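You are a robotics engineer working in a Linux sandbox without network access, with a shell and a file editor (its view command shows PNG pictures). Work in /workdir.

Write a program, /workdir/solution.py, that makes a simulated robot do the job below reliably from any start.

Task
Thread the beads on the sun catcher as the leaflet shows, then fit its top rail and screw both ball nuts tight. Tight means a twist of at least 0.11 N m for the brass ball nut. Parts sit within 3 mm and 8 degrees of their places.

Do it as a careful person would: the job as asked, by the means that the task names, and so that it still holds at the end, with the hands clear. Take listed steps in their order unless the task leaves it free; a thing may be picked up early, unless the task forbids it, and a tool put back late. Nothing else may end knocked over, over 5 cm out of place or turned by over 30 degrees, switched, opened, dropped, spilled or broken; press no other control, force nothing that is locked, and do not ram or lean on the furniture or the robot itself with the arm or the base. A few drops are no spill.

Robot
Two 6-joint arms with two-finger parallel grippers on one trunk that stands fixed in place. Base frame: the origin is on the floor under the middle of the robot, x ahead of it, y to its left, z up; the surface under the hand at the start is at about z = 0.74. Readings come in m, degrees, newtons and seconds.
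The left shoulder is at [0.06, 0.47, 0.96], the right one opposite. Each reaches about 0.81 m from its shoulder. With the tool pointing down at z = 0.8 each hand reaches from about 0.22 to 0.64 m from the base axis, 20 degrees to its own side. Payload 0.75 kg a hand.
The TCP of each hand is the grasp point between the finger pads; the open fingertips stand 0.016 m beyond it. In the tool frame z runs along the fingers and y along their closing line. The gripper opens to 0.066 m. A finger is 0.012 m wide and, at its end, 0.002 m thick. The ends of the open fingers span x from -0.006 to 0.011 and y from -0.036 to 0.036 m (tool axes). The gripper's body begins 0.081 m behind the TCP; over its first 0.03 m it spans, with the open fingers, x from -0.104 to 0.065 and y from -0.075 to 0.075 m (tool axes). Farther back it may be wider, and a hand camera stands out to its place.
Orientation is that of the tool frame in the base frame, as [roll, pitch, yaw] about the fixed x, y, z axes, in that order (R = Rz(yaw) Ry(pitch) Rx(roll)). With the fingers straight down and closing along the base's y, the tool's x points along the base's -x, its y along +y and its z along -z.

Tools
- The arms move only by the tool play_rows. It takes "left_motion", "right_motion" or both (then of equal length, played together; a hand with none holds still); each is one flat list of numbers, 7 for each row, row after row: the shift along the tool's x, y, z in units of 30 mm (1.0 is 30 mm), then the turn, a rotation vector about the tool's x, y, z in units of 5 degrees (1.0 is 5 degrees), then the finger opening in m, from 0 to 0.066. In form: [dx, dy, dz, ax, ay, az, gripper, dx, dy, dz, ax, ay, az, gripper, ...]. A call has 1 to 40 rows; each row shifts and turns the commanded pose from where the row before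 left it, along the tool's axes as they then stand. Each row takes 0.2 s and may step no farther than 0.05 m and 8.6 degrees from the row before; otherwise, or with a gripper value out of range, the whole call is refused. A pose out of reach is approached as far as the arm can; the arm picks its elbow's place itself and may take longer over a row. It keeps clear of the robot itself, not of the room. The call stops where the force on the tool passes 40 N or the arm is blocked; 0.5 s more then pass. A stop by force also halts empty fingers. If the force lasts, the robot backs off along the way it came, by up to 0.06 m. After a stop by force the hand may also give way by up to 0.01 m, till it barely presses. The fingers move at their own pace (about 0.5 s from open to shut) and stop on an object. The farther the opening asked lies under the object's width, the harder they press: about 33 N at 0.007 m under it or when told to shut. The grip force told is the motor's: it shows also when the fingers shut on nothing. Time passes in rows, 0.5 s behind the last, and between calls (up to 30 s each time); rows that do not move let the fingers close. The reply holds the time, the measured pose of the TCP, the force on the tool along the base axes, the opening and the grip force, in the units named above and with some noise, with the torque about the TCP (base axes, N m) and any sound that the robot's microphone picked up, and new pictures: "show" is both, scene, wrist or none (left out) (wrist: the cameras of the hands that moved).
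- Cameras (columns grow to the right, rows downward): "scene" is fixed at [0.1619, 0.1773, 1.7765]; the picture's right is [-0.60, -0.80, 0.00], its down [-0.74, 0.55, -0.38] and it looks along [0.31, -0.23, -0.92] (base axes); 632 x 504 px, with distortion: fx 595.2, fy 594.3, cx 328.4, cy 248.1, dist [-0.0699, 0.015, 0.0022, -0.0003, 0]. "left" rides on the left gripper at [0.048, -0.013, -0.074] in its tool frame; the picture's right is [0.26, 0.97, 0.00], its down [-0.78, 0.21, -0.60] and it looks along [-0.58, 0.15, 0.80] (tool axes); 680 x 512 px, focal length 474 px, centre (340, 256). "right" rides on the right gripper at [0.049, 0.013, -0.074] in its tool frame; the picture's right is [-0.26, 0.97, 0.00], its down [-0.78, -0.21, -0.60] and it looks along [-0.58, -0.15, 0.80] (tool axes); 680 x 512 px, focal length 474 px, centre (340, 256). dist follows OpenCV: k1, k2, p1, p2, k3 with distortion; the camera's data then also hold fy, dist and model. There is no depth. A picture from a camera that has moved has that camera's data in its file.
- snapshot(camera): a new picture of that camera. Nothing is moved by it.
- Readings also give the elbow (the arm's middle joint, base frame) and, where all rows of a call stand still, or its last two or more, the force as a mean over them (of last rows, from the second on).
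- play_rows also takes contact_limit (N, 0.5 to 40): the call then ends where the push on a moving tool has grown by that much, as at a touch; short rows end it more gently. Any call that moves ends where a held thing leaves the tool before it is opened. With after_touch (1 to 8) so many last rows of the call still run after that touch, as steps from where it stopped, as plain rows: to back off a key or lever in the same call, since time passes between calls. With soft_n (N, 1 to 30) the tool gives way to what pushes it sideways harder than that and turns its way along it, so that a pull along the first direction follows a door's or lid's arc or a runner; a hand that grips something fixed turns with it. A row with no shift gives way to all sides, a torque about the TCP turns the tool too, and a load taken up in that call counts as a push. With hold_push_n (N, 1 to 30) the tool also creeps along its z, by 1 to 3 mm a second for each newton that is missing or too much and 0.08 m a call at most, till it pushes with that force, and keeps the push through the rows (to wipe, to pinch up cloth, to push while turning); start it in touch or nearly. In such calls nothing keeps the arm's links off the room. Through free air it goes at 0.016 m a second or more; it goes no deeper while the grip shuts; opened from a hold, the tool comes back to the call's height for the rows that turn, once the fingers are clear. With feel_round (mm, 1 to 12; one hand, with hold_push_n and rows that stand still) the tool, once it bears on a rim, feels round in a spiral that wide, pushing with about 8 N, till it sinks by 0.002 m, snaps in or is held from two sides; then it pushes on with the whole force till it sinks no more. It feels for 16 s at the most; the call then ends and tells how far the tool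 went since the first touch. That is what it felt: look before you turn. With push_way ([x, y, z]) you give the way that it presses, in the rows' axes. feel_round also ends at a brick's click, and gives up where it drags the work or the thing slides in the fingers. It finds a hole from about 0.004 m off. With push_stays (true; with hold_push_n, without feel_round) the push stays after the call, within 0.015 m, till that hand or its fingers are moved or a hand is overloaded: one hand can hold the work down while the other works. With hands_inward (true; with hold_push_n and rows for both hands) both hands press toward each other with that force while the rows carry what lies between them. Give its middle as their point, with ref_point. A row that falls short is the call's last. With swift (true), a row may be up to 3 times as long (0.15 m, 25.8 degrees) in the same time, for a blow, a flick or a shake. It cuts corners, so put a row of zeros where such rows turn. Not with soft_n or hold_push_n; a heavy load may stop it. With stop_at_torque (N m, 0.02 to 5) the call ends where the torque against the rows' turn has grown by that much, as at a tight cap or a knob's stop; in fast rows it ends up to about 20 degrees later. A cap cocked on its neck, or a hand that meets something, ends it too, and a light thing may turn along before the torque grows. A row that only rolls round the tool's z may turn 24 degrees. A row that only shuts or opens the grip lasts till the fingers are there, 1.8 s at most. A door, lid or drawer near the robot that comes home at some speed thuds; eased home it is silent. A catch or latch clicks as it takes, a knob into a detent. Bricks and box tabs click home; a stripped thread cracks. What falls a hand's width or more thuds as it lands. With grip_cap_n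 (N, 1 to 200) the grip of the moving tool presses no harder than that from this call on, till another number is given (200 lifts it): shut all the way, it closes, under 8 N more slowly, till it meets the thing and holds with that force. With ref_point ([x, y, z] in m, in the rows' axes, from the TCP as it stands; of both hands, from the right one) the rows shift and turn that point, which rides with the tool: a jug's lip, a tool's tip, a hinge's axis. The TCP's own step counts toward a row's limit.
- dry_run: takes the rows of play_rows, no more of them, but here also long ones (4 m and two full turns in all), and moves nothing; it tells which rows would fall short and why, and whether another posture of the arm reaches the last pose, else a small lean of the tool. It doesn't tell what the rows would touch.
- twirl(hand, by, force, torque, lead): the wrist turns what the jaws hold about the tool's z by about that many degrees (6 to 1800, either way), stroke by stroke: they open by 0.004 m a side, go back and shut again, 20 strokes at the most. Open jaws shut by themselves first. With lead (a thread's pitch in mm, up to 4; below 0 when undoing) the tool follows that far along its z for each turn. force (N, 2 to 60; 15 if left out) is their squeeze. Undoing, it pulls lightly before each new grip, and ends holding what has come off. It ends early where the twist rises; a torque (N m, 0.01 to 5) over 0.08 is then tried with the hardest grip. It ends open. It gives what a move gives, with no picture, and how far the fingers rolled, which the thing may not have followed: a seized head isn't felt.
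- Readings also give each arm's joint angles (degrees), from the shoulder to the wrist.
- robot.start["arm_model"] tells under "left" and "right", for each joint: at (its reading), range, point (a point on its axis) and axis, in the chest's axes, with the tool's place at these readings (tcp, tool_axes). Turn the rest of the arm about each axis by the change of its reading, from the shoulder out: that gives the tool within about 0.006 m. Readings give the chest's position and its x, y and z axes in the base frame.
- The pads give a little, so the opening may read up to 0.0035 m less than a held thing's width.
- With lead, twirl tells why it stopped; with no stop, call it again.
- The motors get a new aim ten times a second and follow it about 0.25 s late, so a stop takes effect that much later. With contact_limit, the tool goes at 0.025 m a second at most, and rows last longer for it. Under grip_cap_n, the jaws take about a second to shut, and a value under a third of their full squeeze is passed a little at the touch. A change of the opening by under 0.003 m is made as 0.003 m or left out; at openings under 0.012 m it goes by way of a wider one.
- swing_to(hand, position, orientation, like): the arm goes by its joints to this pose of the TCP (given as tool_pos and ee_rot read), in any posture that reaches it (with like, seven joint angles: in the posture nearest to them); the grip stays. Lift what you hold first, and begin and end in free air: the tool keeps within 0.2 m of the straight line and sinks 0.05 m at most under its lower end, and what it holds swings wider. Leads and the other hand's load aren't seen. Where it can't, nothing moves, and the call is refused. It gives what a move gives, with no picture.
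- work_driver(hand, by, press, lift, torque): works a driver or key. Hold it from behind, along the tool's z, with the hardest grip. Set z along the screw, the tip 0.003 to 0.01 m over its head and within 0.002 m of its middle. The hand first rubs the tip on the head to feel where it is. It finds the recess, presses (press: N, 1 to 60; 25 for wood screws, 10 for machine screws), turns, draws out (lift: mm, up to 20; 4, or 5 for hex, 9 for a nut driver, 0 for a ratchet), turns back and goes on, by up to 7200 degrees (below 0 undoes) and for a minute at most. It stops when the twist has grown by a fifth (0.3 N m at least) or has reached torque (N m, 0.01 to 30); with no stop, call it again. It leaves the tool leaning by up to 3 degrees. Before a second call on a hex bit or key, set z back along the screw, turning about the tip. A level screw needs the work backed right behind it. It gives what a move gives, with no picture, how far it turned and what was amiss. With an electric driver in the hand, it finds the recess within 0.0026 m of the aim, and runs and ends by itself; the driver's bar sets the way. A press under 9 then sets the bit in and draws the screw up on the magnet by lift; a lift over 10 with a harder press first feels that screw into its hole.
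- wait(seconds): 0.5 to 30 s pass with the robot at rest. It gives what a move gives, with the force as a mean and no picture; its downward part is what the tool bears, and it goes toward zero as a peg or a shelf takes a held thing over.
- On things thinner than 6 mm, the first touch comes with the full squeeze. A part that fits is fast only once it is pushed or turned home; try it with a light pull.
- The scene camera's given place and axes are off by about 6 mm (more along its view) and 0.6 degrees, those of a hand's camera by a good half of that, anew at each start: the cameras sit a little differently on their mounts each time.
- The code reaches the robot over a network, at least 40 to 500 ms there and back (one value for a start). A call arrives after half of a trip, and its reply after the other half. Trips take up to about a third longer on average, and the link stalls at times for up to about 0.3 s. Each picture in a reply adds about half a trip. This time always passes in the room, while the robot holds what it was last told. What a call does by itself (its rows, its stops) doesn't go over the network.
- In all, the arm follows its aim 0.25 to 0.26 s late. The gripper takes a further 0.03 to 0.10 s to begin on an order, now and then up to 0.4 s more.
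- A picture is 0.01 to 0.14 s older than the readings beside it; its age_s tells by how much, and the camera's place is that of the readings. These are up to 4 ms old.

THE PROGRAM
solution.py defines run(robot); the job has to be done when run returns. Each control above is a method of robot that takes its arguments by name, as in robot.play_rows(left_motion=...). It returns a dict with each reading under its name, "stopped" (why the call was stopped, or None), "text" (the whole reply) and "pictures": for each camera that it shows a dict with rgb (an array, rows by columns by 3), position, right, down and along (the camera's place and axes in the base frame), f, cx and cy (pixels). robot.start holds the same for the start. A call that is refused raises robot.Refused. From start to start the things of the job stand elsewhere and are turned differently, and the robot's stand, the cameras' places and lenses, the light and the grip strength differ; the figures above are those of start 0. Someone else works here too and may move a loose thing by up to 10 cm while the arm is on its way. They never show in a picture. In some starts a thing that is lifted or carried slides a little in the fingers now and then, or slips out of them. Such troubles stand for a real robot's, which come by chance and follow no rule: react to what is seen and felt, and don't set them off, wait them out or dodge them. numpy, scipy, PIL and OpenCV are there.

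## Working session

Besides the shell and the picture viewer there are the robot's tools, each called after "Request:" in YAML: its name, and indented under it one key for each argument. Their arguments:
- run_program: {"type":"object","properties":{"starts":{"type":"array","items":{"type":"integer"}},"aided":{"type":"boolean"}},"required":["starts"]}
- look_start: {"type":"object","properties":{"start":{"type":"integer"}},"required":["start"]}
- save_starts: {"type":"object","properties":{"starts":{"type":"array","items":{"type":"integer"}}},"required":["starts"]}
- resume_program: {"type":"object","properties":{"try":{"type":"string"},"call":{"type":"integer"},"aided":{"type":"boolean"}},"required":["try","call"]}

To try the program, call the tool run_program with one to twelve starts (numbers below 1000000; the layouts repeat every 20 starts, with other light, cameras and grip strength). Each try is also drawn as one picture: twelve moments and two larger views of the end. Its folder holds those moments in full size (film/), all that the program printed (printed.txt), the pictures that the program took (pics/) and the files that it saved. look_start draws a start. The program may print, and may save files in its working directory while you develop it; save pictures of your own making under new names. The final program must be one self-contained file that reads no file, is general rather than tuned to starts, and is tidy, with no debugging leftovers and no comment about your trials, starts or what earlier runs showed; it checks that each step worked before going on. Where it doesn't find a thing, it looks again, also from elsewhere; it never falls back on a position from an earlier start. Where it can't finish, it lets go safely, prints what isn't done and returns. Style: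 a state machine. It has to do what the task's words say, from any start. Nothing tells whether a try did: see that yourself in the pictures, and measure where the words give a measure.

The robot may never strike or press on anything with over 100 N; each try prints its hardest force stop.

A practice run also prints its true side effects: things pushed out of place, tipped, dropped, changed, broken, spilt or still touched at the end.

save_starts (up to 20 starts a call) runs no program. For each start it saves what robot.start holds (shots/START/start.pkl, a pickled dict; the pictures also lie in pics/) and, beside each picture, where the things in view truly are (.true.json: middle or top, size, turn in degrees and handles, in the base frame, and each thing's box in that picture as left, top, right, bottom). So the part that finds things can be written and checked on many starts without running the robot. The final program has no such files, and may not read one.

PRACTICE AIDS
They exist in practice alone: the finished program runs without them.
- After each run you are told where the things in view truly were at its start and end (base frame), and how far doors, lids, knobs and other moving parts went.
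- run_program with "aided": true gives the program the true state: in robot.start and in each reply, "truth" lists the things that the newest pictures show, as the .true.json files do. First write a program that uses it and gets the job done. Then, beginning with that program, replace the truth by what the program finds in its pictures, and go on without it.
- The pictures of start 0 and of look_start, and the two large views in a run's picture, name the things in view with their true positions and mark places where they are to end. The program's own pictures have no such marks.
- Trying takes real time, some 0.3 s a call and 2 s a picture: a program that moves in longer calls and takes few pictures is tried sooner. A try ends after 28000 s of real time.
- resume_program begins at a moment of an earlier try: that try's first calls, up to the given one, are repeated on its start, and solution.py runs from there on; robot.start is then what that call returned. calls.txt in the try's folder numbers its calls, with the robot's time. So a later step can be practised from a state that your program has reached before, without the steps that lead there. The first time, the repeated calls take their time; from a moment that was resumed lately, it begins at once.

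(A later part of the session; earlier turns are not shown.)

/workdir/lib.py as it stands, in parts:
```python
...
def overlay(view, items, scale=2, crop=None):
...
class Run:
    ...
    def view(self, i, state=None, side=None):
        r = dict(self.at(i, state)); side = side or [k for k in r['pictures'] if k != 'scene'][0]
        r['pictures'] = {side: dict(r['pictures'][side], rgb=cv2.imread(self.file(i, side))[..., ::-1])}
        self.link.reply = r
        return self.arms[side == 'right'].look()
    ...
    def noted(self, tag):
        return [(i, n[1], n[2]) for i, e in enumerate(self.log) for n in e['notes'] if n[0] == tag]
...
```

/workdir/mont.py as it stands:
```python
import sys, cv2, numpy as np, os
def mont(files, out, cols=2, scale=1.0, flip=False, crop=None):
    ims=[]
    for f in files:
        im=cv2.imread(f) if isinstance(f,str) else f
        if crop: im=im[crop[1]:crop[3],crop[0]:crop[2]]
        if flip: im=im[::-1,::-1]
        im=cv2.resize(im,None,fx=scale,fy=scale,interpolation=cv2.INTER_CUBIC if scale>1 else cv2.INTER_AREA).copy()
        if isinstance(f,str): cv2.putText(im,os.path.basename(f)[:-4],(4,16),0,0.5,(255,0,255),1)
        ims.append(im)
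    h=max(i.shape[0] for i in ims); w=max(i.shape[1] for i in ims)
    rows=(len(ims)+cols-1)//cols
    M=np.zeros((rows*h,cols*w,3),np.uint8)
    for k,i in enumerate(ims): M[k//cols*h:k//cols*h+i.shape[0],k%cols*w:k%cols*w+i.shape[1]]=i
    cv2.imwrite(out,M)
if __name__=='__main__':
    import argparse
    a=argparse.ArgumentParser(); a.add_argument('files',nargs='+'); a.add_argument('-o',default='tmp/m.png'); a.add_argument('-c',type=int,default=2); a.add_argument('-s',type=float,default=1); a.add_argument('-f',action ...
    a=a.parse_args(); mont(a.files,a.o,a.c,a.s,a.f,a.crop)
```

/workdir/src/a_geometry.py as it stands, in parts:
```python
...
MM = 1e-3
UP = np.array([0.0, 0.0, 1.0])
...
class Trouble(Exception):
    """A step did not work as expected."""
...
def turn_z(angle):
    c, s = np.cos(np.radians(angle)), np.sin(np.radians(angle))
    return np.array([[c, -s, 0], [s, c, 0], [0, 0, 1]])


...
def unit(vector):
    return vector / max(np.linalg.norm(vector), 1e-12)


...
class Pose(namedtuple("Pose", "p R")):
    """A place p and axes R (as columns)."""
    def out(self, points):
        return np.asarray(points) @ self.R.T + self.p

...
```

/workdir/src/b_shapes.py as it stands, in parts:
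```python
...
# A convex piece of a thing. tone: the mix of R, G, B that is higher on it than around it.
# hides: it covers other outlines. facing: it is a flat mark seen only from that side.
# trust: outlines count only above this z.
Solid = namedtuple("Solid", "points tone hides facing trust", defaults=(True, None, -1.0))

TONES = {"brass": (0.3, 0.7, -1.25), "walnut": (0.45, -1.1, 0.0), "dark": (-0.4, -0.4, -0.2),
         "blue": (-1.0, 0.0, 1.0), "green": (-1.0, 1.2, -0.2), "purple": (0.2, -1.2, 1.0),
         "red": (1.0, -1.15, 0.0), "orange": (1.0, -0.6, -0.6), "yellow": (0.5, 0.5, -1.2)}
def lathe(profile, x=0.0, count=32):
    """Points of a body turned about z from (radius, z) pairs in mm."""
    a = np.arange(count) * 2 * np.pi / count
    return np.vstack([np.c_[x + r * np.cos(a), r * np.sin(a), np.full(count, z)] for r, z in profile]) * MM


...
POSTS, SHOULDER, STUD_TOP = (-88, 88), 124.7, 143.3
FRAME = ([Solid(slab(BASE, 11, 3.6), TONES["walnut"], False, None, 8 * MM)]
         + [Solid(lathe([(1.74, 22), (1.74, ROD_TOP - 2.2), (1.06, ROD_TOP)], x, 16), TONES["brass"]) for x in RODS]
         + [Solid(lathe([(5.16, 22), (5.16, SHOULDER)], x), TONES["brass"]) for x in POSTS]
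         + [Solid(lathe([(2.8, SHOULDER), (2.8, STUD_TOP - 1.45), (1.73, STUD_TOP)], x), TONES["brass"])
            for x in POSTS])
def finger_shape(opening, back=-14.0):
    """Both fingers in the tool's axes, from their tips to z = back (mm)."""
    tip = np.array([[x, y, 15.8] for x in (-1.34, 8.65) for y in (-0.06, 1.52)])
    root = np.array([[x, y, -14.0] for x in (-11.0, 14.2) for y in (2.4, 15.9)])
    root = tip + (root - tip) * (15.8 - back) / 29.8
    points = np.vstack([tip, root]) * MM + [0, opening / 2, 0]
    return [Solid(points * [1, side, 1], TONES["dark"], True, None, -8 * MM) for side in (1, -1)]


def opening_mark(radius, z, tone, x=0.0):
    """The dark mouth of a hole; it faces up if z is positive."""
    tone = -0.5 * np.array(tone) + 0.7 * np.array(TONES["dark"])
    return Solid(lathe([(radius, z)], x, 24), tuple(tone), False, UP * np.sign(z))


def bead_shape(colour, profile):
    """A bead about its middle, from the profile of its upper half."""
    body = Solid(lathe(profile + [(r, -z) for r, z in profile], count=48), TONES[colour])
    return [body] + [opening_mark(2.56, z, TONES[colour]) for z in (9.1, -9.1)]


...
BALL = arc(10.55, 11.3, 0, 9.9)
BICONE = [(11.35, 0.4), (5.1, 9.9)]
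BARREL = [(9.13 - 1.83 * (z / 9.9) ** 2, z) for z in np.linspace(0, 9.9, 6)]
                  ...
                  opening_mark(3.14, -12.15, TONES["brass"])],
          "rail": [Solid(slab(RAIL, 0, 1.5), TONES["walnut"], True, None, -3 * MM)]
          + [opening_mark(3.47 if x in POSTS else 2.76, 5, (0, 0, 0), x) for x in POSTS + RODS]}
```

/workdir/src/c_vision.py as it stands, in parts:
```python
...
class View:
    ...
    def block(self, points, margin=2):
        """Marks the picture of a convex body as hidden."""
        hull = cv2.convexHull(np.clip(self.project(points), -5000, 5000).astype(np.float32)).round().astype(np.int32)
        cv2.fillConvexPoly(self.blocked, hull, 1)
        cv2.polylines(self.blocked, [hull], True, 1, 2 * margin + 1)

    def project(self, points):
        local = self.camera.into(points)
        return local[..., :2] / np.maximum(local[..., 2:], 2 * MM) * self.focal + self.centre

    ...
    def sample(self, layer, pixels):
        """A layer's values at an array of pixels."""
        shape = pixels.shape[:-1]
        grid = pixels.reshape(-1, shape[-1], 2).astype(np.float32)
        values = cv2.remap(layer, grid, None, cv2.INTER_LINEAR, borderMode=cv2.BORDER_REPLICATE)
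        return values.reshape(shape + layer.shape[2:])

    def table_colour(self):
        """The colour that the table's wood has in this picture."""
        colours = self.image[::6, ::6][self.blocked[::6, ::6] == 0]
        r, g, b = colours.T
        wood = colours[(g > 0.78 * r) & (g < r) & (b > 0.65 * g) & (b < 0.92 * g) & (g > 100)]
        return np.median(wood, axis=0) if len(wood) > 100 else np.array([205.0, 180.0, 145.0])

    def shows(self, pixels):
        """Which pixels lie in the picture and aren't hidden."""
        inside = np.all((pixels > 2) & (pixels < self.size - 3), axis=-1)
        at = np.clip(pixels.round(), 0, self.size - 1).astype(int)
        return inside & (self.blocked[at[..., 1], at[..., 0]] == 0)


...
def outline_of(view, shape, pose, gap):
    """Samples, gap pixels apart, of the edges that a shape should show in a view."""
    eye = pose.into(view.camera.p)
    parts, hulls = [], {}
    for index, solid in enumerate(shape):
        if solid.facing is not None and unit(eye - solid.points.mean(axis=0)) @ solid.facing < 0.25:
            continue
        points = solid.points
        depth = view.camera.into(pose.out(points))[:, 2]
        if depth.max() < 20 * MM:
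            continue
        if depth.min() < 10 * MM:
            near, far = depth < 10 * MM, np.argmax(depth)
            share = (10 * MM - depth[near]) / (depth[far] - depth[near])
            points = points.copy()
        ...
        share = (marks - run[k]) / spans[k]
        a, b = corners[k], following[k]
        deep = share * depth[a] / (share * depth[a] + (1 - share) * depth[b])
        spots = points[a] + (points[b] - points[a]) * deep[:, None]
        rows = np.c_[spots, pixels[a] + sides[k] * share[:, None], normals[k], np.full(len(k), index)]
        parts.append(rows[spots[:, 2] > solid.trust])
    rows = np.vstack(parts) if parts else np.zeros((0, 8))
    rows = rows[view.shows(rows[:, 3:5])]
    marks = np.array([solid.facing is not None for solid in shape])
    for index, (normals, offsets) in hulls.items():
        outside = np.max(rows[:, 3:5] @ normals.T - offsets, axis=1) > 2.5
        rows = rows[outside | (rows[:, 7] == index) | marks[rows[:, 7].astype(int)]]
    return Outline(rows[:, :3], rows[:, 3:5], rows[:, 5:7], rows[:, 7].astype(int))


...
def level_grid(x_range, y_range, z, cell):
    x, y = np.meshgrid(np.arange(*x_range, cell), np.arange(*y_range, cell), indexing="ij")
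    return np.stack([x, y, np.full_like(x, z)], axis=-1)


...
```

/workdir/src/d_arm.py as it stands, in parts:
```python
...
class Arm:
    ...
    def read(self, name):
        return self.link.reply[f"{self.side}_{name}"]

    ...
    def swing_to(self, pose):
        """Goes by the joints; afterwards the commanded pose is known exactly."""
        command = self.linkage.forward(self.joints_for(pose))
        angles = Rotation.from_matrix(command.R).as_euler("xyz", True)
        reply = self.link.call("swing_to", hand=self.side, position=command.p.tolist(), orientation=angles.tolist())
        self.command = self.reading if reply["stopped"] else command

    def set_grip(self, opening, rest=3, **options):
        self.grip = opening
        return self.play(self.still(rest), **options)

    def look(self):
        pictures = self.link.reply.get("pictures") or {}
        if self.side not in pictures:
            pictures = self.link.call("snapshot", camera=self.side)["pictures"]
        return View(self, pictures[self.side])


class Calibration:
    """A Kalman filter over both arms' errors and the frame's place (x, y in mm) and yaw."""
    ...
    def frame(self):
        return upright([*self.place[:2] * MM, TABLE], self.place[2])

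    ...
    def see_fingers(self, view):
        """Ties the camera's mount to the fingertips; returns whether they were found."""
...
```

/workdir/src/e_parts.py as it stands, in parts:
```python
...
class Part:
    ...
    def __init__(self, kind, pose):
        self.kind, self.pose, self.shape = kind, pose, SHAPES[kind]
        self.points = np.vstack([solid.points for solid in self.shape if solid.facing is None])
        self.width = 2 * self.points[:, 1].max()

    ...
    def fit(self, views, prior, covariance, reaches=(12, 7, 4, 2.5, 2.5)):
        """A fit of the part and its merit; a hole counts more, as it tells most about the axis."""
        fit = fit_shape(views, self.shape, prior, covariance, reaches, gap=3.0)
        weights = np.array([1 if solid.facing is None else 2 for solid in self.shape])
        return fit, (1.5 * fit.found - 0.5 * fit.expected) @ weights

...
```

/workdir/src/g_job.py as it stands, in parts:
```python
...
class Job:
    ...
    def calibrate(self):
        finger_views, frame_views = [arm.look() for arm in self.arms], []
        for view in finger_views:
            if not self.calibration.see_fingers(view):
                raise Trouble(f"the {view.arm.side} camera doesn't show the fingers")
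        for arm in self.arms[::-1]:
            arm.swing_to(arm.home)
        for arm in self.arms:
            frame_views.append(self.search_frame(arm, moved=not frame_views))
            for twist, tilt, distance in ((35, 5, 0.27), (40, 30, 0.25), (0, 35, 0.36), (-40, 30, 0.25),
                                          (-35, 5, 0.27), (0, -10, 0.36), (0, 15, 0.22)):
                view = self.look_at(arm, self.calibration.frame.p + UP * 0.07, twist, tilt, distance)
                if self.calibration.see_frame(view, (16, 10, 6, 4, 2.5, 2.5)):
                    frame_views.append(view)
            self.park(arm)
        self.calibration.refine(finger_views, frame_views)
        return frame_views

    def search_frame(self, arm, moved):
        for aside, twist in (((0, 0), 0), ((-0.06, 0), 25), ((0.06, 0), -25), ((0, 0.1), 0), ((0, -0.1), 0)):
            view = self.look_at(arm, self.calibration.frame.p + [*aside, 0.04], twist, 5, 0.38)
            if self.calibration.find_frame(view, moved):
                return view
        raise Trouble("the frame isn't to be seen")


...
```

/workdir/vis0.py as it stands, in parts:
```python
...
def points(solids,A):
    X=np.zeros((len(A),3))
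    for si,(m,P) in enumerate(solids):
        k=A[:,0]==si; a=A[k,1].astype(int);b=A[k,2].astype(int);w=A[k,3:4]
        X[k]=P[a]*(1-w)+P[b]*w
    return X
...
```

Request:
run_program:
  starts: [0,1,2,3,4,5,6,7,8,9]
  aided: true

```text
start 0: the program ran to its end; ended at 81 s after 32 calls; force stops 0; side effects: none; picture: runs/011_start0/film.png
truly, at the start (base frame, m): sun catcher frame middle [0.582, -0.07, 0.812], turned -94.0 degrees; big blue round bead middle [0.572, 0.186, 0.755], turned 157.0 degrees; big green bicone bead middle [0.449, 0.019, 0.75], turned -25.0 degrees; big yellow round bead middle [0.455, -0.215, 0.75], turned 106.0 degrees; big red barrel bead middle [0.544, -0.284, 0.755], turned 140.0 degrees; big purple bicone bead middle [0.421, 0.113, 0.75], turned -84.0 degrees; big green bicone bead middle [0.416, -0.409, 0.755], turned -36.0 degrees; big yellow round bead middle [0.416, 0.268, 0.75], turned -57.0 degrees; big orange round bead middle [0.522, -0.349, 0.755], turned -44.0 degrees; big blue round bead middle [0.52, 0.137, 0.755], turned 141.0 degrees; big red barrel bead middle [0.544, -0.206, 0.75], turned -89.0 degrees; big blue round bead middle [0.47, 0.156, 0.755], turned 36.0 degrees; big green bicone bead middle [0.456, 0.328, 0.75], turned 50.0 degrees; big yellow round bead middle [0.54, 0.073, 0.75], turned 1.0 degrees; big red barrel bead middle [0.488, 0.28, 0.755], turned -90.0 degrees; big purple bicone bead middle [0.473, -0.442, 0.755], turned -26.0 degrees
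truly, at the end (base frame, m): sun catcher frame middle [0.582, -0.07, 0.812], turned -94.0 degrees; big blue round bead middle [0.572, 0.186, 0.755], turned 157.0 degrees; big green bicone bead middle [0.449, 0.019, 0.75], turned -25.0 degrees; big yellow round bead middle [0.455, -0.215, 0.75], turned 106.0 degrees; big red barrel bead middle [0.544, -0.284, 0.755], turned 140.0 degrees; big purple bicone bead middle [0.421, 0.113, 0.75], turned -84.0 degrees; big green bicone bead middle [0.416, -0.409, 0.755], turned -36.0 degrees; big yellow round bead middle [0.416, 0.268, 0.75], turned -57.0 degrees; big orange round bead middle [0.522, -0.349, 0.755], turned -44.0 degrees; big blue round bead middle [0.52, 0.137, 0.755], turned 141.0 degrees; big red barrel bead middle [0.544, -0.206, 0.75], turned -89.0 degrees; big blue round bead middle [0.47, 0.156, 0.755], turned 36.0 degrees; big green bicone bead middle [0.456, 0.328, 0.75], turned 50.0 degrees; big yellow round bead middle [0.54, 0.073, 0.75], turned 1.0 degrees; big red barrel bead middle [0.488, 0.28, 0.755], turned -90.0 degrees; big purple bicone bead middle [0.473, -0.442, 0.755], turned -26.0 degrees
cpu 2 calls 33

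start 1: the program ran to its end; ended at 87 s after 32 calls; force stops 0; side effects: none; picture: runs/011_start1/film.png
truly, at the start (base frame, m): sun catcher frame middle [0.51, -0.047, 0.812], turned -126.0 degrees; big blue round bead middle [0.489, 0.264, 0.755], turned -5.0 degrees; big green bicone bead middle [0.509, 0.121, 0.75], turned 53.0 degrees; big yellow round bead middle [0.388, -0.168, 0.75], turned -111.0 degrees; big red barrel bead middle [0.391, -0.284, 0.755], turned -90.0 degrees; big purple bicone bead middle [0.47, 0.204, 0.755], turned -86.0 degrees; big green bicone bead middle [0.396, -0.357, 0.755], turned 167.0 degrees; big yellow round bead middle [0.491, 0.376, 0.75], turned 14.0 degrees; big orange round bead middle [0.44, -0.286, 0.755], turned -90.0 degrees; big blue round bead middle [0.434, 0.25, 0.755], turned -123.0 degrees; big red barrel bead middle [0.437, -0.243, 0.755], turned 119.0 degrees; big blue round bead middle [0.519, 0.207, 0.755], turned -65.0 degrees; big green bicone bead middle [0.365, 0.259, 0.75], turned 172.0 degrees; big yellow round bead middle [0.398, 0.105, 0.75], turned 108.0 degrees; big red barrel bead middle [0.362, 0.318, 0.75], turned -104.0 degrees; big purple bicone bead middle [0.336, -0.207, 0.75], turned 155.0 degrees
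truly, at the end (base frame, m): sun catcher frame middle [0.51, -0.047, 0.812], turned -126.0 degrees; big blue round bead middle [0.489, 0.264, 0.755], turned -5.0 degrees; big green bicone bead middle [0.509, 0.121, 0.75], turned 53.0 degrees; big yellow round bead middle [0.388, -0.168, 0.75], turned -111.0 degrees; big red barrel bead middle [0.391, -0.284, 0.755], turned -90.0 degrees; big purple bicone bead middle [0.47, 0.204, 0.755], turned -86.0 degrees; big green bicone bead middle [0.396, -0.357, 0.755], turned 167.0 degrees; big yellow round bead middle [0.491, 0.376, 0.75], turned 14.0 degrees; big orange round bead middle [0.44, -0.286, 0.755], turned -90.0 degrees; big blue round bead middle [0.434, 0.25, 0.755], turned -123.0 degrees; big red barrel bead middle [0.437, -0.243, 0.755], turned 119.0 degrees; big blue round bead middle [0.519, 0.207, 0.755], turned -65.0 degrees; big green bicone bead middle [0.365, 0.259, 0.75], turned 172.0 degrees; big yellow round bead middle [0.398, 0.105, 0.75], turned 108.0 degrees; big red barrel bead middle [0.362, 0.318, 0.75], turned -104.0 degrees; big purple bicone bead middle [0.336, -0.207, 0.75], turned 155.0 degrees
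cpu 2 calls 33

start 2: the program ran to its end; ended at 0 s after 0 calls; force stops 0; side effects: none; picture: runs/011_start2/film.png
truly, at the start (base frame, m): sun catcher frame middle [0.431, -0.149, 0.812], turned 59.0 degrees; big blue round bead middle [0.371, 0.149, 0.75], turned -91.0 degrees; big green bicone bead middle [0.325, 0.017, 0.75], turned 124.0 degrees; big yellow round bead middle [0.413, -0.315, 0.755], turned 115.0 degrees; big red barrel bead middle [0.483, -0.309, 0.755], turned -26.0 degrees; big purple bicone bead middle [0.492, 0.019, 0.75], turned -153.0 degrees; big green bicone bead middle [0.334, -0.324, 0.75], turned 102.0 degrees; big yellow round bead middle [0.499, 0.235, 0.755], turned 83.0 degrees; big orange round bead middle [0.395, -0.37, 0.755], turned 114.0 degrees; big blue round bead middle [0.421, 0.022, 0.75], turned 138.0 degrees; big red barrel bead middle [0.485, -0.405, 0.755], turned -69.0 degrees; big blue round bead middle [0.446, 0.159, 0.755], turned 140.0 degrees; big green bicone bead middle [0.404, 0.242, 0.755], turned -172.0 degrees; big yellow round bead middle [0.509, 0.15, 0.755], turned -136.0 degrees; big red barrel bead middle [0.467, 0.236, 0.755], turned -54.0 degrees; big purple bicone bead middle [0.337, -0.503, 0.751], turned 10.0 degrees
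truly, at the end (base frame, m): sun catcher frame middle [0.431, -0.149, 0.812], turned 59.0 degrees; big blue round bead middle [0.371, 0.149, 0.75], turned -91.0 degrees; big green bicone bead middle [0.325, 0.017, 0.75], turned 124.0 degrees; big yellow round bead middle [0.413, -0.315, 0.755], turned 115.0 degrees; big red barrel bead middle [0.483, -0.309, 0.755], turned -26.0 degrees; big purple bicone bead middle [0.492, 0.019, 0.75], turned -153.0 degrees; big green bicone bead middle [0.334, -0.324, 0.75], turned 102.0 degrees; big yellow round bead middle [0.499, 0.235, 0.755], turned 83.0 degrees; big orange round bead middle [0.395, -0.37, 0.755], turned 114.0 degrees; big blue round bead middle [0.421, 0.022, 0.75], turned 138.0 degrees; big red barrel bead middle [0.485, -0.405, 0.755], turned -69.0 degrees; big blue round bead middle [0.446, 0.159, 0.755], turned 140.0 degrees; big green bicone bead middle [0.404, 0.242, 0.755], turned -172.0 degrees; big yellow round bead middle [0.509, 0.15, 0.755], turned -136.0 degrees; big red barrel bead middle [0.467, 0.236, 0.755], turned -54.0 degrees; big purple bicone bead middle [0.337, -0.503, 0.751], turned 10.0 degrees
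Traceback (most recent call last):
  File "solution.py", line 927, in run
    try: _run(robot)
         ~~~~^^^^^^^
  File "solution.py", line 889, in run
    Job(robot).work()
    ~~~~~~~~~~~~~~~^^
  File "solution.py", line 939, in work
    V=self.calibrate(); note('calibrated',len(V),self.calibration.place,self.left.errors,self.right.errors)
  File "solution.py", line 866, in calibrate
    raise Trouble(f"the {view.arm.side} camera doesn't show the fingers")
<run_path>.Trouble: the left camera doesn't show the fingers
cpu 0 calls 1

start 3: the program ran to its end; ended at 77 s after 32 calls; force stops 0; side effects: none; picture: runs/011_start3/film.png
truly, at the start (base frame, m): sun catcher frame middle [0.411, -0.082, 0.812], turned -142.0 degrees; big blue round bead middle [0.416, 0.2, 0.755], turned -90.0 degrees; big green bicone bead middle [0.368, 0.143, 0.755], turned -111.0 degrees; big yellow round bead middle [0.34, -0.279, 0.755], turned -90.0 degrees; big red barrel bead middle [0.356, -0.36, 0.755], turned -76.0 degrees; big purple bicone bead middle [0.363, 0.071, 0.75], turned -60.0 degrees; big green bicone bead middle [0.365, -0.44, 0.755], turned -80.0 degrees; big yellow round bead middle [0.394, 0.291, 0.755], turned 4.0 degrees; big orange round bead middle [0.371, -0.212, 0.75], turned 53.0 degrees; big blue round bead middle [0.371, 0.204, 0.755], turned -90.0 degrees; big red barrel bead middle [0.411, -0.262, 0.755], turned 156.0 degrees; big blue round bead middle [0.472, 0.213, 0.755], turned 23.0 degrees; big green bicone bead middle [0.312, 0.136, 0.75], turned 56.0 degrees; big yellow round bead middle [0.458, 0.128, 0.755], turned -169.0 degrees; big red barrel bead middle [0.466, 0.329, 0.75], turned 35.0 degrees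; big purple bicone bead middle [0.447, -0.443, 0.755], turned 101.0 degrees
truly, at the end (base frame, m): sun catcher frame middle [0.411, -0.082, 0.812], turned -142.0 degrees; big blue round bead middle [0.416, 0.2, 0.755], turned -90.0 degrees; big green bicone bead middle [0.368, 0.143, 0.755], turned -111.0 degrees; big yellow round bead middle [0.34, -0.279, 0.755], turned -90.0 degrees; big red barrel bead middle [0.356, -0.36, 0.755], turned -76.0 degrees; big purple bicone bead middle [0.363, 0.071, 0.75], turned -60.0 degrees; big green bicone bead middle [0.365, -0.44, 0.755], turned -80.0 degrees; big yellow round bead middle [0.394, 0.291, 0.755], turned 4.0 degrees; big orange round bead middle [0.371, -0.212, 0.75], turned 53.0 degrees; big blue round bead middle [0.371, 0.204, 0.755], turned -90.0 degrees; big red barrel bead middle [0.411, -0.262, 0.755], turned 156.0 degrees; big blue round bead middle [0.472, 0.213, 0.755], turned 23.0 degrees; big green bicone bead middle [0.312, 0.136, 0.75], turned 56.0 degrees; big yellow round bead middle [0.458, 0.128, 0.755], turned -169.0 degrees; big red barrel bead middle [0.466, 0.329, 0.75], turned 35.0 degrees; big purple bicone bead middle [0.447, -0.443, 0.755], turned 101.0 degrees
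cpu 2 calls 33

start 4: the program ran to its end; ended at 71 s after 32 calls; force stops 0; side effects: none; picture: runs/011_start4/film.png
truly, at the start (base frame, m): sun catcher frame middle [0.44, 0.012, 0.812], turned -31.0 degrees; big blue round bead middle [0.524, 0.214, 0.755], turned 36.0 degrees; big green bicone bead middle [0.408, 0.21, 0.755], turned 85.0 degrees; big yellow round bead middle [0.436, -0.32, 0.755], turned 57.0 degrees; big red barrel bead middle [0.45, -0.12, 0.75], turned -161.0 degrees; big purple bicone bead middle [0.479, 0.159, 0.755], turned -33.0 degrees; big green bicone bead middle [0.441, -0.438, 0.75], turned 103.0 degrees; big yellow round bead middle [0.477, 0.32, 0.755], turned 175.0 degrees; big orange round bead middle [0.433, -0.236, 0.755], turned -41.0 degrees; big blue round bead middle [0.456, 0.216, 0.755], turned -77.0 degrees; big red barrel bead middle [0.393, -0.3, 0.755], turned 116.0 degrees; big blue round bead middle [0.502, 0.26, 0.755], turned -176.0 degrees; big green bicone bead middle [0.422, 0.277, 0.755], turned 155.0 degrees; big yellow round bead middle [0.36, 0.151, 0.75], turned -163.0 degrees; big red barrel bead middle [0.378, 0.381, 0.75], turned 21.0 degrees; big purple bicone bead middle [0.333, -0.316, 0.75], turned 155.0 degrees
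truly, at the end (base frame, m): sun catcher frame middle [0.44, 0.012, 0.812], turned -31.0 degrees; big blue round bead middle [0.524, 0.214, 0.755], turned 36.0 degrees; big green bicone bead middle [0.408, 0.21, 0.755], turned 85.0 degrees; big yellow round bead middle [0.436, -0.32, 0.755], turned 57.0 degrees; big red barrel bead middle [0.45, -0.12, 0.75], turned -161.0 degrees; big purple bicone bead middle [0.479, 0.159, 0.755], turned -33.0 degrees; big green bicone bead middle [0.441, -0.438, 0.75], turned 103.0 degrees; big yellow round bead middle [0.477, 0.32, 0.755], turned 175.0 degrees; big orange round bead middle [0.433, -0.236, 0.755], turned -41.0 degrees; big blue round bead middle [0.456, 0.216, 0.755], turned -77.0 degrees; big red barrel bead middle [0.393, -0.3, 0.755], turned 116.0 degrees; big blue round bead middle [0.502, 0.26, 0.755], turned -176.0 degrees; big green bicone bead middle [0.422, 0.277, 0.755], turned 155.0 degrees; big yellow round bead middle [0.36, 0.151, 0.75], turned -163.0 degrees; big red barrel bead middle [0.378, 0.381, 0.75], turned 21.0 degrees; big purple bicone bead middle [0.333, -0.316, 0.75], turned 155.0 degrees
cpu 2 calls 33

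start 5: the program ran to its end; ended at 74 s after 32 calls; force stops 0; side effects: none; picture: runs/011_start5/film.png
truly, at the start (base frame, m): sun catcher frame middle [0.379, -0.097, 0.812], turned -162.0 degrees; big blue round bead middle [0.45, 0.198, 0.755], turned 84.0 degrees; big green bicone bead middle [0.358, 0.146, 0.755], turned -58.0 degrees; big yellow round bead middle [0.324, -0.21, 0.75], turned -81.0 degrees; big red barrel bead middle [0.457, -0.33, 0.755], turned -19.0 degrees; big purple bicone bead middle [0.418, 0.131, 0.755], turned -90.0 degrees; big green bicone bead middle [0.359, -0.43, 0.755], turned 180.0 degrees; big yellow round bead middle [0.464, 0.286, 0.755], turned 12.0 degrees; big orange round bead middle [0.408, -0.31, 0.755], turned -17.0 degrees; big blue round bead middle [0.396, 0.194, 0.755], turned 115.0 degrees; big red barrel bead middle [0.333, -0.273, 0.755], turned -148.0 degrees; big blue round bead middle [0.374, 0.044, 0.75], turned 39.0 degrees; big green bicone bead middle [0.482, 0.33, 0.75], turned 10.0 degrees; big yellow round bead middle [0.455, 0.15, 0.755], turned -6.0 degrees; big red barrel bead middle [0.404, 0.289, 0.755], turned -127.0 degrees; big purple bicone bead middle [0.28, -0.259, 0.75], turned 66.0 degrees
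truly, at the end (base frame, m): sun catcher frame middle [0.379, -0.097, 0.812], turned -162.0 degrees; big blue round bead middle [0.45, 0.198, 0.755], turned 84.0 degrees; big green bicone bead middle [0.358, 0.146, 0.755], turned -58.0 degrees; big yellow round bead middle [0.324, -0.21, 0.75], turned -81.0 degrees; big red barrel bead middle [0.457, -0.33, 0.755], turned -19.0 degrees; big purple bicone bead middle [0.418, 0.131, 0.755], turned -90.0 degrees; big green bicone bead middle [0.359, -0.43, 0.755], turned 180.0 degrees; big yellow round bead middle [0.464, 0.286, 0.755], turned 12.0 degrees; big orange round bead middle [0.408, -0.31, 0.755], turned -17.0 degrees; big blue round bead middle [0.396, 0.194, 0.755], turned 115.0 degrees; big red barrel bead middle [0.333, -0.273, 0.755], turned -148.0 degrees; big blue round bead middle [0.374, 0.044, 0.75], turned 39.0 degrees; big green bicone bead middle [0.482, 0.33, 0.75], turned 10.0 degrees; big yellow round bead middle [0.455, 0.15, 0.755], turned -6.0 degrees; big red barrel bead middle [0.404, 0.289, 0.755], turned -127.0 degrees; big purple bicone bead middle [0.28, -0.259, 0.75], turned 66.0 degrees
cpu 2 calls 33

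start 6: the program ran to its end; ended at 73 s after 32 calls; force stops 0; side effects: none; picture: runs/011_start6/film.png
truly, at the start (base frame, m): sun catcher frame middle [0.456, -0.01, 0.812], turned 16.0 degrees; big blue round bead middle [0.458, 0.253, 0.755], turned 122.0 degrees; big green bicone bead middle [0.543, 0.119, 0.75], turned -158.0 degrees; big yellow round bead middle [0.463, -0.21, 0.755], turned 21.0 degrees; big red barrel bead middle [0.515, -0.281, 0.755], turned -161.0 degrees; big purple bicone bead middle [0.421, 0.183, 0.75], turned 67.0 degrees; big green bicone bead middle [0.55, -0.358, 0.755], turned 129.0 degrees; big yellow round bead middle [0.575, 0.215, 0.755], turned -63.0 degrees; big orange round bead middle [0.421, -0.162, 0.75], turned 4.0 degrees; big blue round bead middle [0.474, 0.185, 0.755], turned -163.0 degrees; big red barrel bead middle [0.431, -0.289, 0.755], turned -79.0 degrees; big blue round bead middle [0.479, 0.122, 0.75], turned -35.0 degrees; big green bicone bead middle [0.434, 0.381, 0.75], turned 66.0 degrees; big yellow round bead middle [0.53, 0.205, 0.755], turned -124.0 degrees; big red barrel bead middle [0.552, 0.381, 0.75], turned -141.0 degrees; big purple bicone bead middle [0.396, -0.438, 0.75], turned 86.0 degrees
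truly, at the end (base frame, m): sun catcher frame middle [0.456, -0.01, 0.812], turned 16.0 degrees; big blue round bead middle [0.458, 0.253, 0.755], turned 122.0 degrees; big green bicone bead middle [0.543, 0.119, 0.75], turned -158.0 degrees; big yellow round bead middle [0.463, -0.21, 0.755], turned 21.0 degrees; big red barrel bead middle [0.515, -0.281, 0.755], turned -161.0 degrees; big purple bicone bead middle [0.421, 0.183, 0.75], turned 67.0 degrees; big green bicone bead middle [0.55, -0.358, 0.755], turned 129.0 degrees; big yellow round bead middle [0.575, 0.215, 0.755], turned -63.0 degrees; big orange round bead middle [0.421, -0.162, 0.75], turned 4.0 degrees; big blue round bead middle [0.474, 0.185, 0.755], turned -163.0 degrees; big red barrel bead middle [0.431, -0.289, 0.755], turned -79.0 degrees; big blue round bead middle [0.479, 0.122, 0.75], turned -35.0 degrees; big green bicone bead middle [0.434, 0.381, 0.75], turned 66.0 degrees; big yellow round bead middle [0.53, 0.205, 0.755], turned -124.0 degrees; big red barrel bead middle [0.552, 0.381, 0.75], turned -141.0 degrees; big purple bicone bead middle [0.396, -0.438, 0.75], turned 86.0 degrees
cpu 1 calls 33

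start 7: the program ran to its end; ended at 80 s after 32 calls; force stops 0; side effects: none; picture: runs/011_start7/film.png
truly, at the start (base frame, m): sun catcher frame middle [0.404, -0.077, 0.812], turned 155.0 degrees; big blue round bead middle [0.401, 0.201, 0.755], turned -89.0 degrees; big green bicone bead middle [0.367, 0.148, 0.755], turned -3.0 degrees; big yellow round bead middle [0.374, -0.375, 0.755], turned 107.0 degrees; big red barrel bead middle [0.329, -0.253, 0.755], turned -94.0 degrees; big purple bicone bead middle [0.452, 0.076, 0.75], turned -38.0 degrees; big green bicone bead middle [0.363, -0.455, 0.755], turned 86.0 degrees; big yellow round bead middle [0.455, 0.268, 0.755], turned -89.0 degrees; big orange round bead middle [0.414, -0.253, 0.755], turned -107.0 degrees; big blue round bead middle [0.357, 0.205, 0.755], turned -89.0 degrees; big red barrel bead middle [0.336, -0.206, 0.75], turned -13.0 degrees; big blue round bead middle [0.453, 0.2, 0.755], turned -89.0 degrees; big green bicone bead middle [0.351, 0.295, 0.755], turned 133.0 degrees; big yellow round bead middle [0.364, 0.07, 0.75], turned -93.0 degrees; big red barrel bead middle [0.405, 0.269, 0.755], turned -89.0 degrees; big purple bicone bead middle [0.418, -0.448, 0.755], turned -109.0 degrees
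truly, at the end (base frame, m): sun catcher frame middle [0.404, -0.077, 0.812], turned 155.0 degrees; big blue round bead middle [0.401, 0.201, 0.755], turned -89.0 degrees; big green bicone bead middle [0.367, 0.148, 0.755], turned -3.0 degrees; big yellow round bead middle [0.374, -0.375, 0.755], turned 107.0 degrees; big red barrel bead middle [0.329, -0.253, 0.755], turned -94.0 degrees; big purple bicone bead middle [0.452, 0.076, 0.75], turned -38.0 degrees; big green bicone bead middle [0.363, -0.455, 0.755], turned 86.0 degrees; big orange round bead middle [0.414, -0.253, 0.755], turned -107.0 degrees; big blue round bead middle [0.357, 0.205, 0.755], turned -89.0 degrees; big red barrel bead middle [0.336, -0.206, 0.75], turned -13.0 degrees; big blue round bead middle [0.453, 0.2, 0.755], turned -89.0 degrees; big yellow round bead middle [0.364, 0.07, 0.75], turned -93.0 degrees; big purple bicone bead middle [0.418, -0.448, 0.755], turned -109.0 degrees; top rail middle [0.478, -0.351, 0.75], turned -90.0 degrees; brass ball nut middle [0.362, -0.313, 0.754], turned 57.0 degrees; brass ball nut middle [0.306, -0.432, 0.754], turned 82.0 degrees
cpu 1 calls 33

start 8: the program ran to its end; ended at 78 s after 32 calls; force stops 0; side effects: none; picture: runs/011_start8/film.png
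truly, at the start (base frame, m): sun catcher frame middle [0.376, -0.048, 0.812], turned 11.0 degrees; big blue round bead middle [0.437, 0.121, 0.75], turned -87.0 degrees; big green bicone bead middle [0.391, 0.124, 0.75], turned -180.0 degrees; big yellow round bead middle [0.373, -0.216, 0.755], turned 172.0 degrees; big red barrel bead middle [0.329, -0.212, 0.755], turned 39.0 degrees; big purple bicone bead middle [0.323, 0.125, 0.75], turned -17.0 degrees; big green bicone bead middle [0.426, -0.338, 0.755], turned -116.0 degrees; big yellow round bead middle [0.517, 0.381, 0.75], turned -65.0 degrees; big orange round bead middle [0.449, -0.234, 0.755], turned -172.0 degrees; big blue round bead middle [0.408, 0.254, 0.755], turned -153.0 degrees; big red barrel bead middle [0.344, -0.154, 0.75], turned -47.0 degrees; big blue round bead middle [0.467, 0.248, 0.755], turned -90.0 degrees; big green bicone bead middle [0.316, 0.272, 0.75], turned -89.0 degrees; big yellow round bead middle [0.458, 0.205, 0.755], turned -166.0 degrees; big red barrel bead middle [0.316, 0.38, 0.75], turned 119.0 degrees; big purple bicone bead middle [0.452, -0.392, 0.755], turned -107.0 degrees
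truly, at the end (base frame, m): sun catcher frame middle [0.376, -0.048, 0.812], turned 11.0 degrees; big blue round bead middle [0.437, 0.121, 0.75], turned -87.0 degrees; big green bicone bead middle [0.391, 0.124, 0.75], turned -180.0 degrees; big yellow round bead middle [0.373, -0.216, 0.755], turned 172.0 degrees; big red barrel bead middle [0.329, -0.212, 0.755], turned 39.0 degrees; big purple bicone bead middle [0.323, 0.125, 0.75], turned -17.0 degrees; big green bicone bead middle [0.426, -0.338, 0.755], turned -116.0 degrees; big yellow round bead middle [0.517, 0.381, 0.75], turned -65.0 degrees; big orange round bead middle [0.449, -0.234, 0.755], turned -172.0 degrees; big blue round bead middle [0.408, 0.254, 0.755], turned -153.0 degrees; big red barrel bead middle [0.344, -0.154, 0.75], turned -47.0 degrees; big blue round bead middle [0.467, 0.248, 0.755], turned -90.0 degrees; big green bicone bead middle [0.316, 0.272, 0.75], turned -89.0 degrees; big yellow round bead middle [0.458, 0.205, 0.755], turned -166.0 degrees; big red barrel bead middle [0.316, 0.38, 0.75], turned 119.0 degrees; big purple bicone bead middle [0.452, -0.392, 0.755], turned -107.0 degrees
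cpu 2 calls 33

start 9: the program ran to its end; ended at 77 s after 32 calls; force stops 0; side effects: none; picture: runs/011_start9/film.png
truly, at the start (base frame, m): sun catcher frame middle [0.482, -0.116, 0.812], turned -176.0 degrees; big blue round bead middle [0.419, 0.205, 0.755], turned -78.0 degrees; big green bicone bead middle [0.38, 0.056, 0.75], turned -23.0 degrees; big yellow round bead middle [0.392, -0.358, 0.755], turned 65.0 degrees; big red barrel bead middle [0.385, -0.209, 0.75], turned -134.0 degrees; big purple bicone bead middle [0.467, 0.072, 0.75], turned 21.0 degrees; big green bicone bead middle [0.473, -0.44, 0.755], turned -112.0 degrees; big yellow round bead middle [0.363, 0.155, 0.75], turned -68.0 degrees; big orange round bead middle [0.491, -0.285, 0.755], turned -87.0 degrees; big blue round bead middle [0.422, 0.159, 0.755], turned 75.0 degrees; big red barrel bead middle [0.44, -0.329, 0.755], turned 144.0 degrees; big blue round bead middle [0.517, 0.198, 0.755], turned -90.0 degrees; big green bicone bead middle [0.376, 0.318, 0.751], turned -111.0 degrees; big yellow round bead middle [0.492, 0.116, 0.755], turned -83.0 degrees; big red barrel bead middle [0.502, 0.236, 0.755], turned 5.0 degrees; big purple bicone bead middle [0.37, -0.446, 0.755], turned -63.0 degrees
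truly, at the end (base frame, m): sun catcher frame middle [0.482, -0.116, 0.812], turned -176.0 degrees; big blue round bead middle [0.419, 0.205, 0.755], turned -78.0 degrees; big green bicone bead middle [0.38, 0.056, 0.75], turned -23.0 degrees; big yellow round bead middle [0.392, -0.358, 0.755], turned 65.0 degrees; big red barrel bead middle [0.385, -0.209, 0.75], turned -134.0 degrees; big purple bicone bead middle [0.467, 0.072, 0.75], turned 21.0 degrees; big green bicone bead middle [0.473, -0.44, 0.755], turned -112.0 degrees; big yellow round bead middle [0.363, 0.155, 0.75], turned -68.0 degrees; big orange round bead middle [0.491, -0.285, 0.755], turned -87.0 degrees; big blue round bead middle [0.422, 0.159, 0.755], turned 75.0 degrees; big red barrel bead middle [0.44, -0.329, 0.755], turned 144.0 degrees; big blue round bead middle [0.517, 0.198, 0.755], turned -90.0 degrees; big green bicone bead middle [0.376, 0.318, 0.751], turned -111.0 degrees; big yellow round bead middle [0.492, 0.116, 0.755], turned -83.0 degrees; big red barrel bead middle [0.502, 0.236, 0.755], turned 5.0 degrees; big purple bicone bead middle [0.37, -0.446, 0.755], turned -63.0 degrees
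cpu 2 calls 33
```

```bash
cd /workdir && cat > t5.py <<'E'
from lib import *
R=Run('011_start2')
v=R.view(0,side='left')
import types
def acc(fit): print(fit.found,fit.expected); return True
orig=Calibration.absorb
Calibration.absorb=lambda self,view,shape,pose_of,accept,reaches,start=None: orig(self,view,shape,pose_of,acc,reaches,start)
R.cal.see_fingers(v); print(R.arms[0].errors)
cv2.imwrite('tmp/m.png',overlay(v,[(finger_shape(v.opening),v.tool)],2)[:700])
E
python t5.py
```

```text
[47. 21.] [61. 59.]
[  0.    -0.    -0.    -0.    -0.     0.     0.     0.    -0.     0.13   0.49  -0.56   4.15  -5.32 -12.25]
```

View /workdir/tmp/m.png

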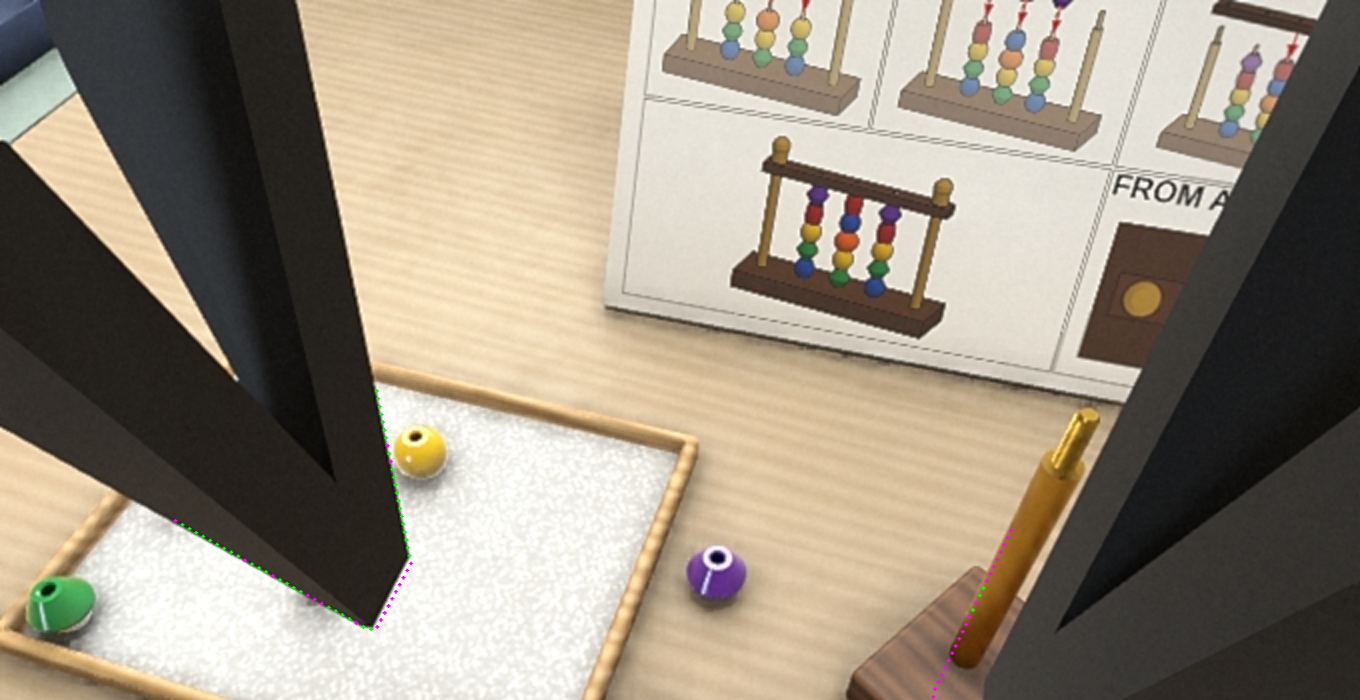

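```bash
cd /workdir && python - <<'E'
s=open('src/g_job.py').read()
a=s.index("        finger_views, frame_views = [arm.look()"); b=s.index("        for arm in self.arms:\n            frame_views")
s=s[:a]+'''        finger_views, frame_views = [], []
        for arm in self.arms[::-1]:
            finger_views += self.search_fingers(arm)
'''+s[b:]
s=s.replace('''    def search_frame(self''','''    def search_fingers(self, arm):
        """Two pictures in which the fingertips were found, each at another opening."""
        views = []
        for opening, twist in ((0.05, 0), (0.025, 0), (0.04, 35), (0.03, -35), (0.045, -70)):
            arm.swing_to(Pose(arm.home.p, turn_z(twist) @ arm.home.R))
            arm.set_grip(opening, show="wrist")
            view = arm.look()
            views += [view] * self.calibration.see_fingers(view)
            if len(views) == 2:
                arm.grip = arm.WIDE
                return views
        raise Trouble(f"the {arm.side} camera doesn't show the fingers")

    def search_frame(self''')
open('src/g_job.py','w').write(s)

s=open('src/b_shapes.py').read()
s=s.replace('''# hides: it covers other outlines. facing: it is a flat mark seen only from that side.
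# trust: outlines count only above this z.
Solid = namedtuple("Solid", "points tone hides facing trust", defaults=(True, None, -1.0))''','''# hides: it covers other outlines. trust: its outline counts only above this z.
# facing: it shows only from above (1) or from below (-1). mark: it is flat and lies on another piece.
Solid = namedtuple("Solid", "points tone hides trust facing mark", defaults=(True, -1.0, 0, False))''')
s=s.replace('TONES["walnut"], False, None, 8 * MM)','TONES["walnut"], False, 8 * MM)').replace('TONES["dark"], True, None, -8 * MM)','TONES["dark"], True, -8 * MM)').replace('TONES["walnut"], True, None, -3 * MM)','TONES["walnut"], True, -3 * MM)')
s=s.replace('tuple(tone), False, UP * np.sign(z))','tuple(tone), False, facing=np.sign(z), mark=True)')
s=s.replace('''    """A bead about its middle, from the profile of its upper half."""
    body = Solid(lathe(profile + [(r, -z) for r, z in profile], count=48), TONES[colour])
    return [body] + [opening_mark(2.56, z, TONES[colour]) for z in (9.1, -9.1)]''','''    """A bead about its middle, from the profile of its upper half. A bicone's far half only mirrors the floor."""
    halves = [lathe([(r, side * z) for r, z in profile], count=48) for side in (1, -1)]
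    body = ([Solid(half, TONES[colour], False, facing=side) for half, side in zip(halves, (1, -1))]
            if profile is BICONE else [Solid(np.vstack(halves), TONES[colour])])
    return body + [opening_mark(2.56, z, TONES[colour]) for z in (9.1, -9.1)]''')
s=s.replace("BICONE = [(11.35, 0.4), (5.1, 9.9)]","BICONE = [(11.35, -0.4), (11.35, 0.4), (5.1, 9.9)]")
open('src/b_shapes.py','w').write(s)

s=open('src/c_vision.py').read()
s=s.replace('''        if solid.facing is not None and unit(eye - solid.points.mean(axis=0)) @ solid.facing < 0.25:
''','''        if solid.facing and unit(eye - solid.points.mean(axis=0))[2] * solid.facing < (0.25 if solid.mark else -0.2):
''').replace("marks = np.array([solid.facing is not None for solid in shape])\n","flat = np.array([solid.mark for solid in shape])\n").replace("| marks[rows[:, 7].astype(int)]]","| flat[rows[:, 7].astype(int)]]")
open('src/c_vision.py','w').write(s)
s=open('src/e_parts.py').read()
s=s.replace("if solid.facing is None])","if not solid.mark])").replace("[1 if solid.facing is None else 2 for","[1 + solid.mark for")
open('src/e_parts.py','w').write(s)
E
cat > t6.py <<'E'
from lib import *
ims=[]
for s in (0,3,5,6,8,9):
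    R=Run(f'011_start{s}')
    V=[R.view(i) for i,_,_ in R.noted('survey')]
    grid=level_grid((0.14,0.74),(-0.66,0.5),0.749,2*MM)
    st=[]
    for v in V:
        for solid in FRAME: v.block(R.cal.frame.out(solid.points),3)
        px=v.project(grid); c=v.sample(cv2.GaussianBlur(v.image,(0,0),1),px)/v.table_colour()*[.8,.7,.55]
        c[~v.shows(px)]=np.nan; st.append(c)
    m=np.nan_to_num(np.nanmedian(st,0))
    ims.append((np.clip(m,0,1)*255).astype(np.uint8)[::-1,::-1,::-1])
mont(ims,'tmp/m.png',2,1.15)
E
python t6.py 2>/dev/null
```

```text
(no output)
```

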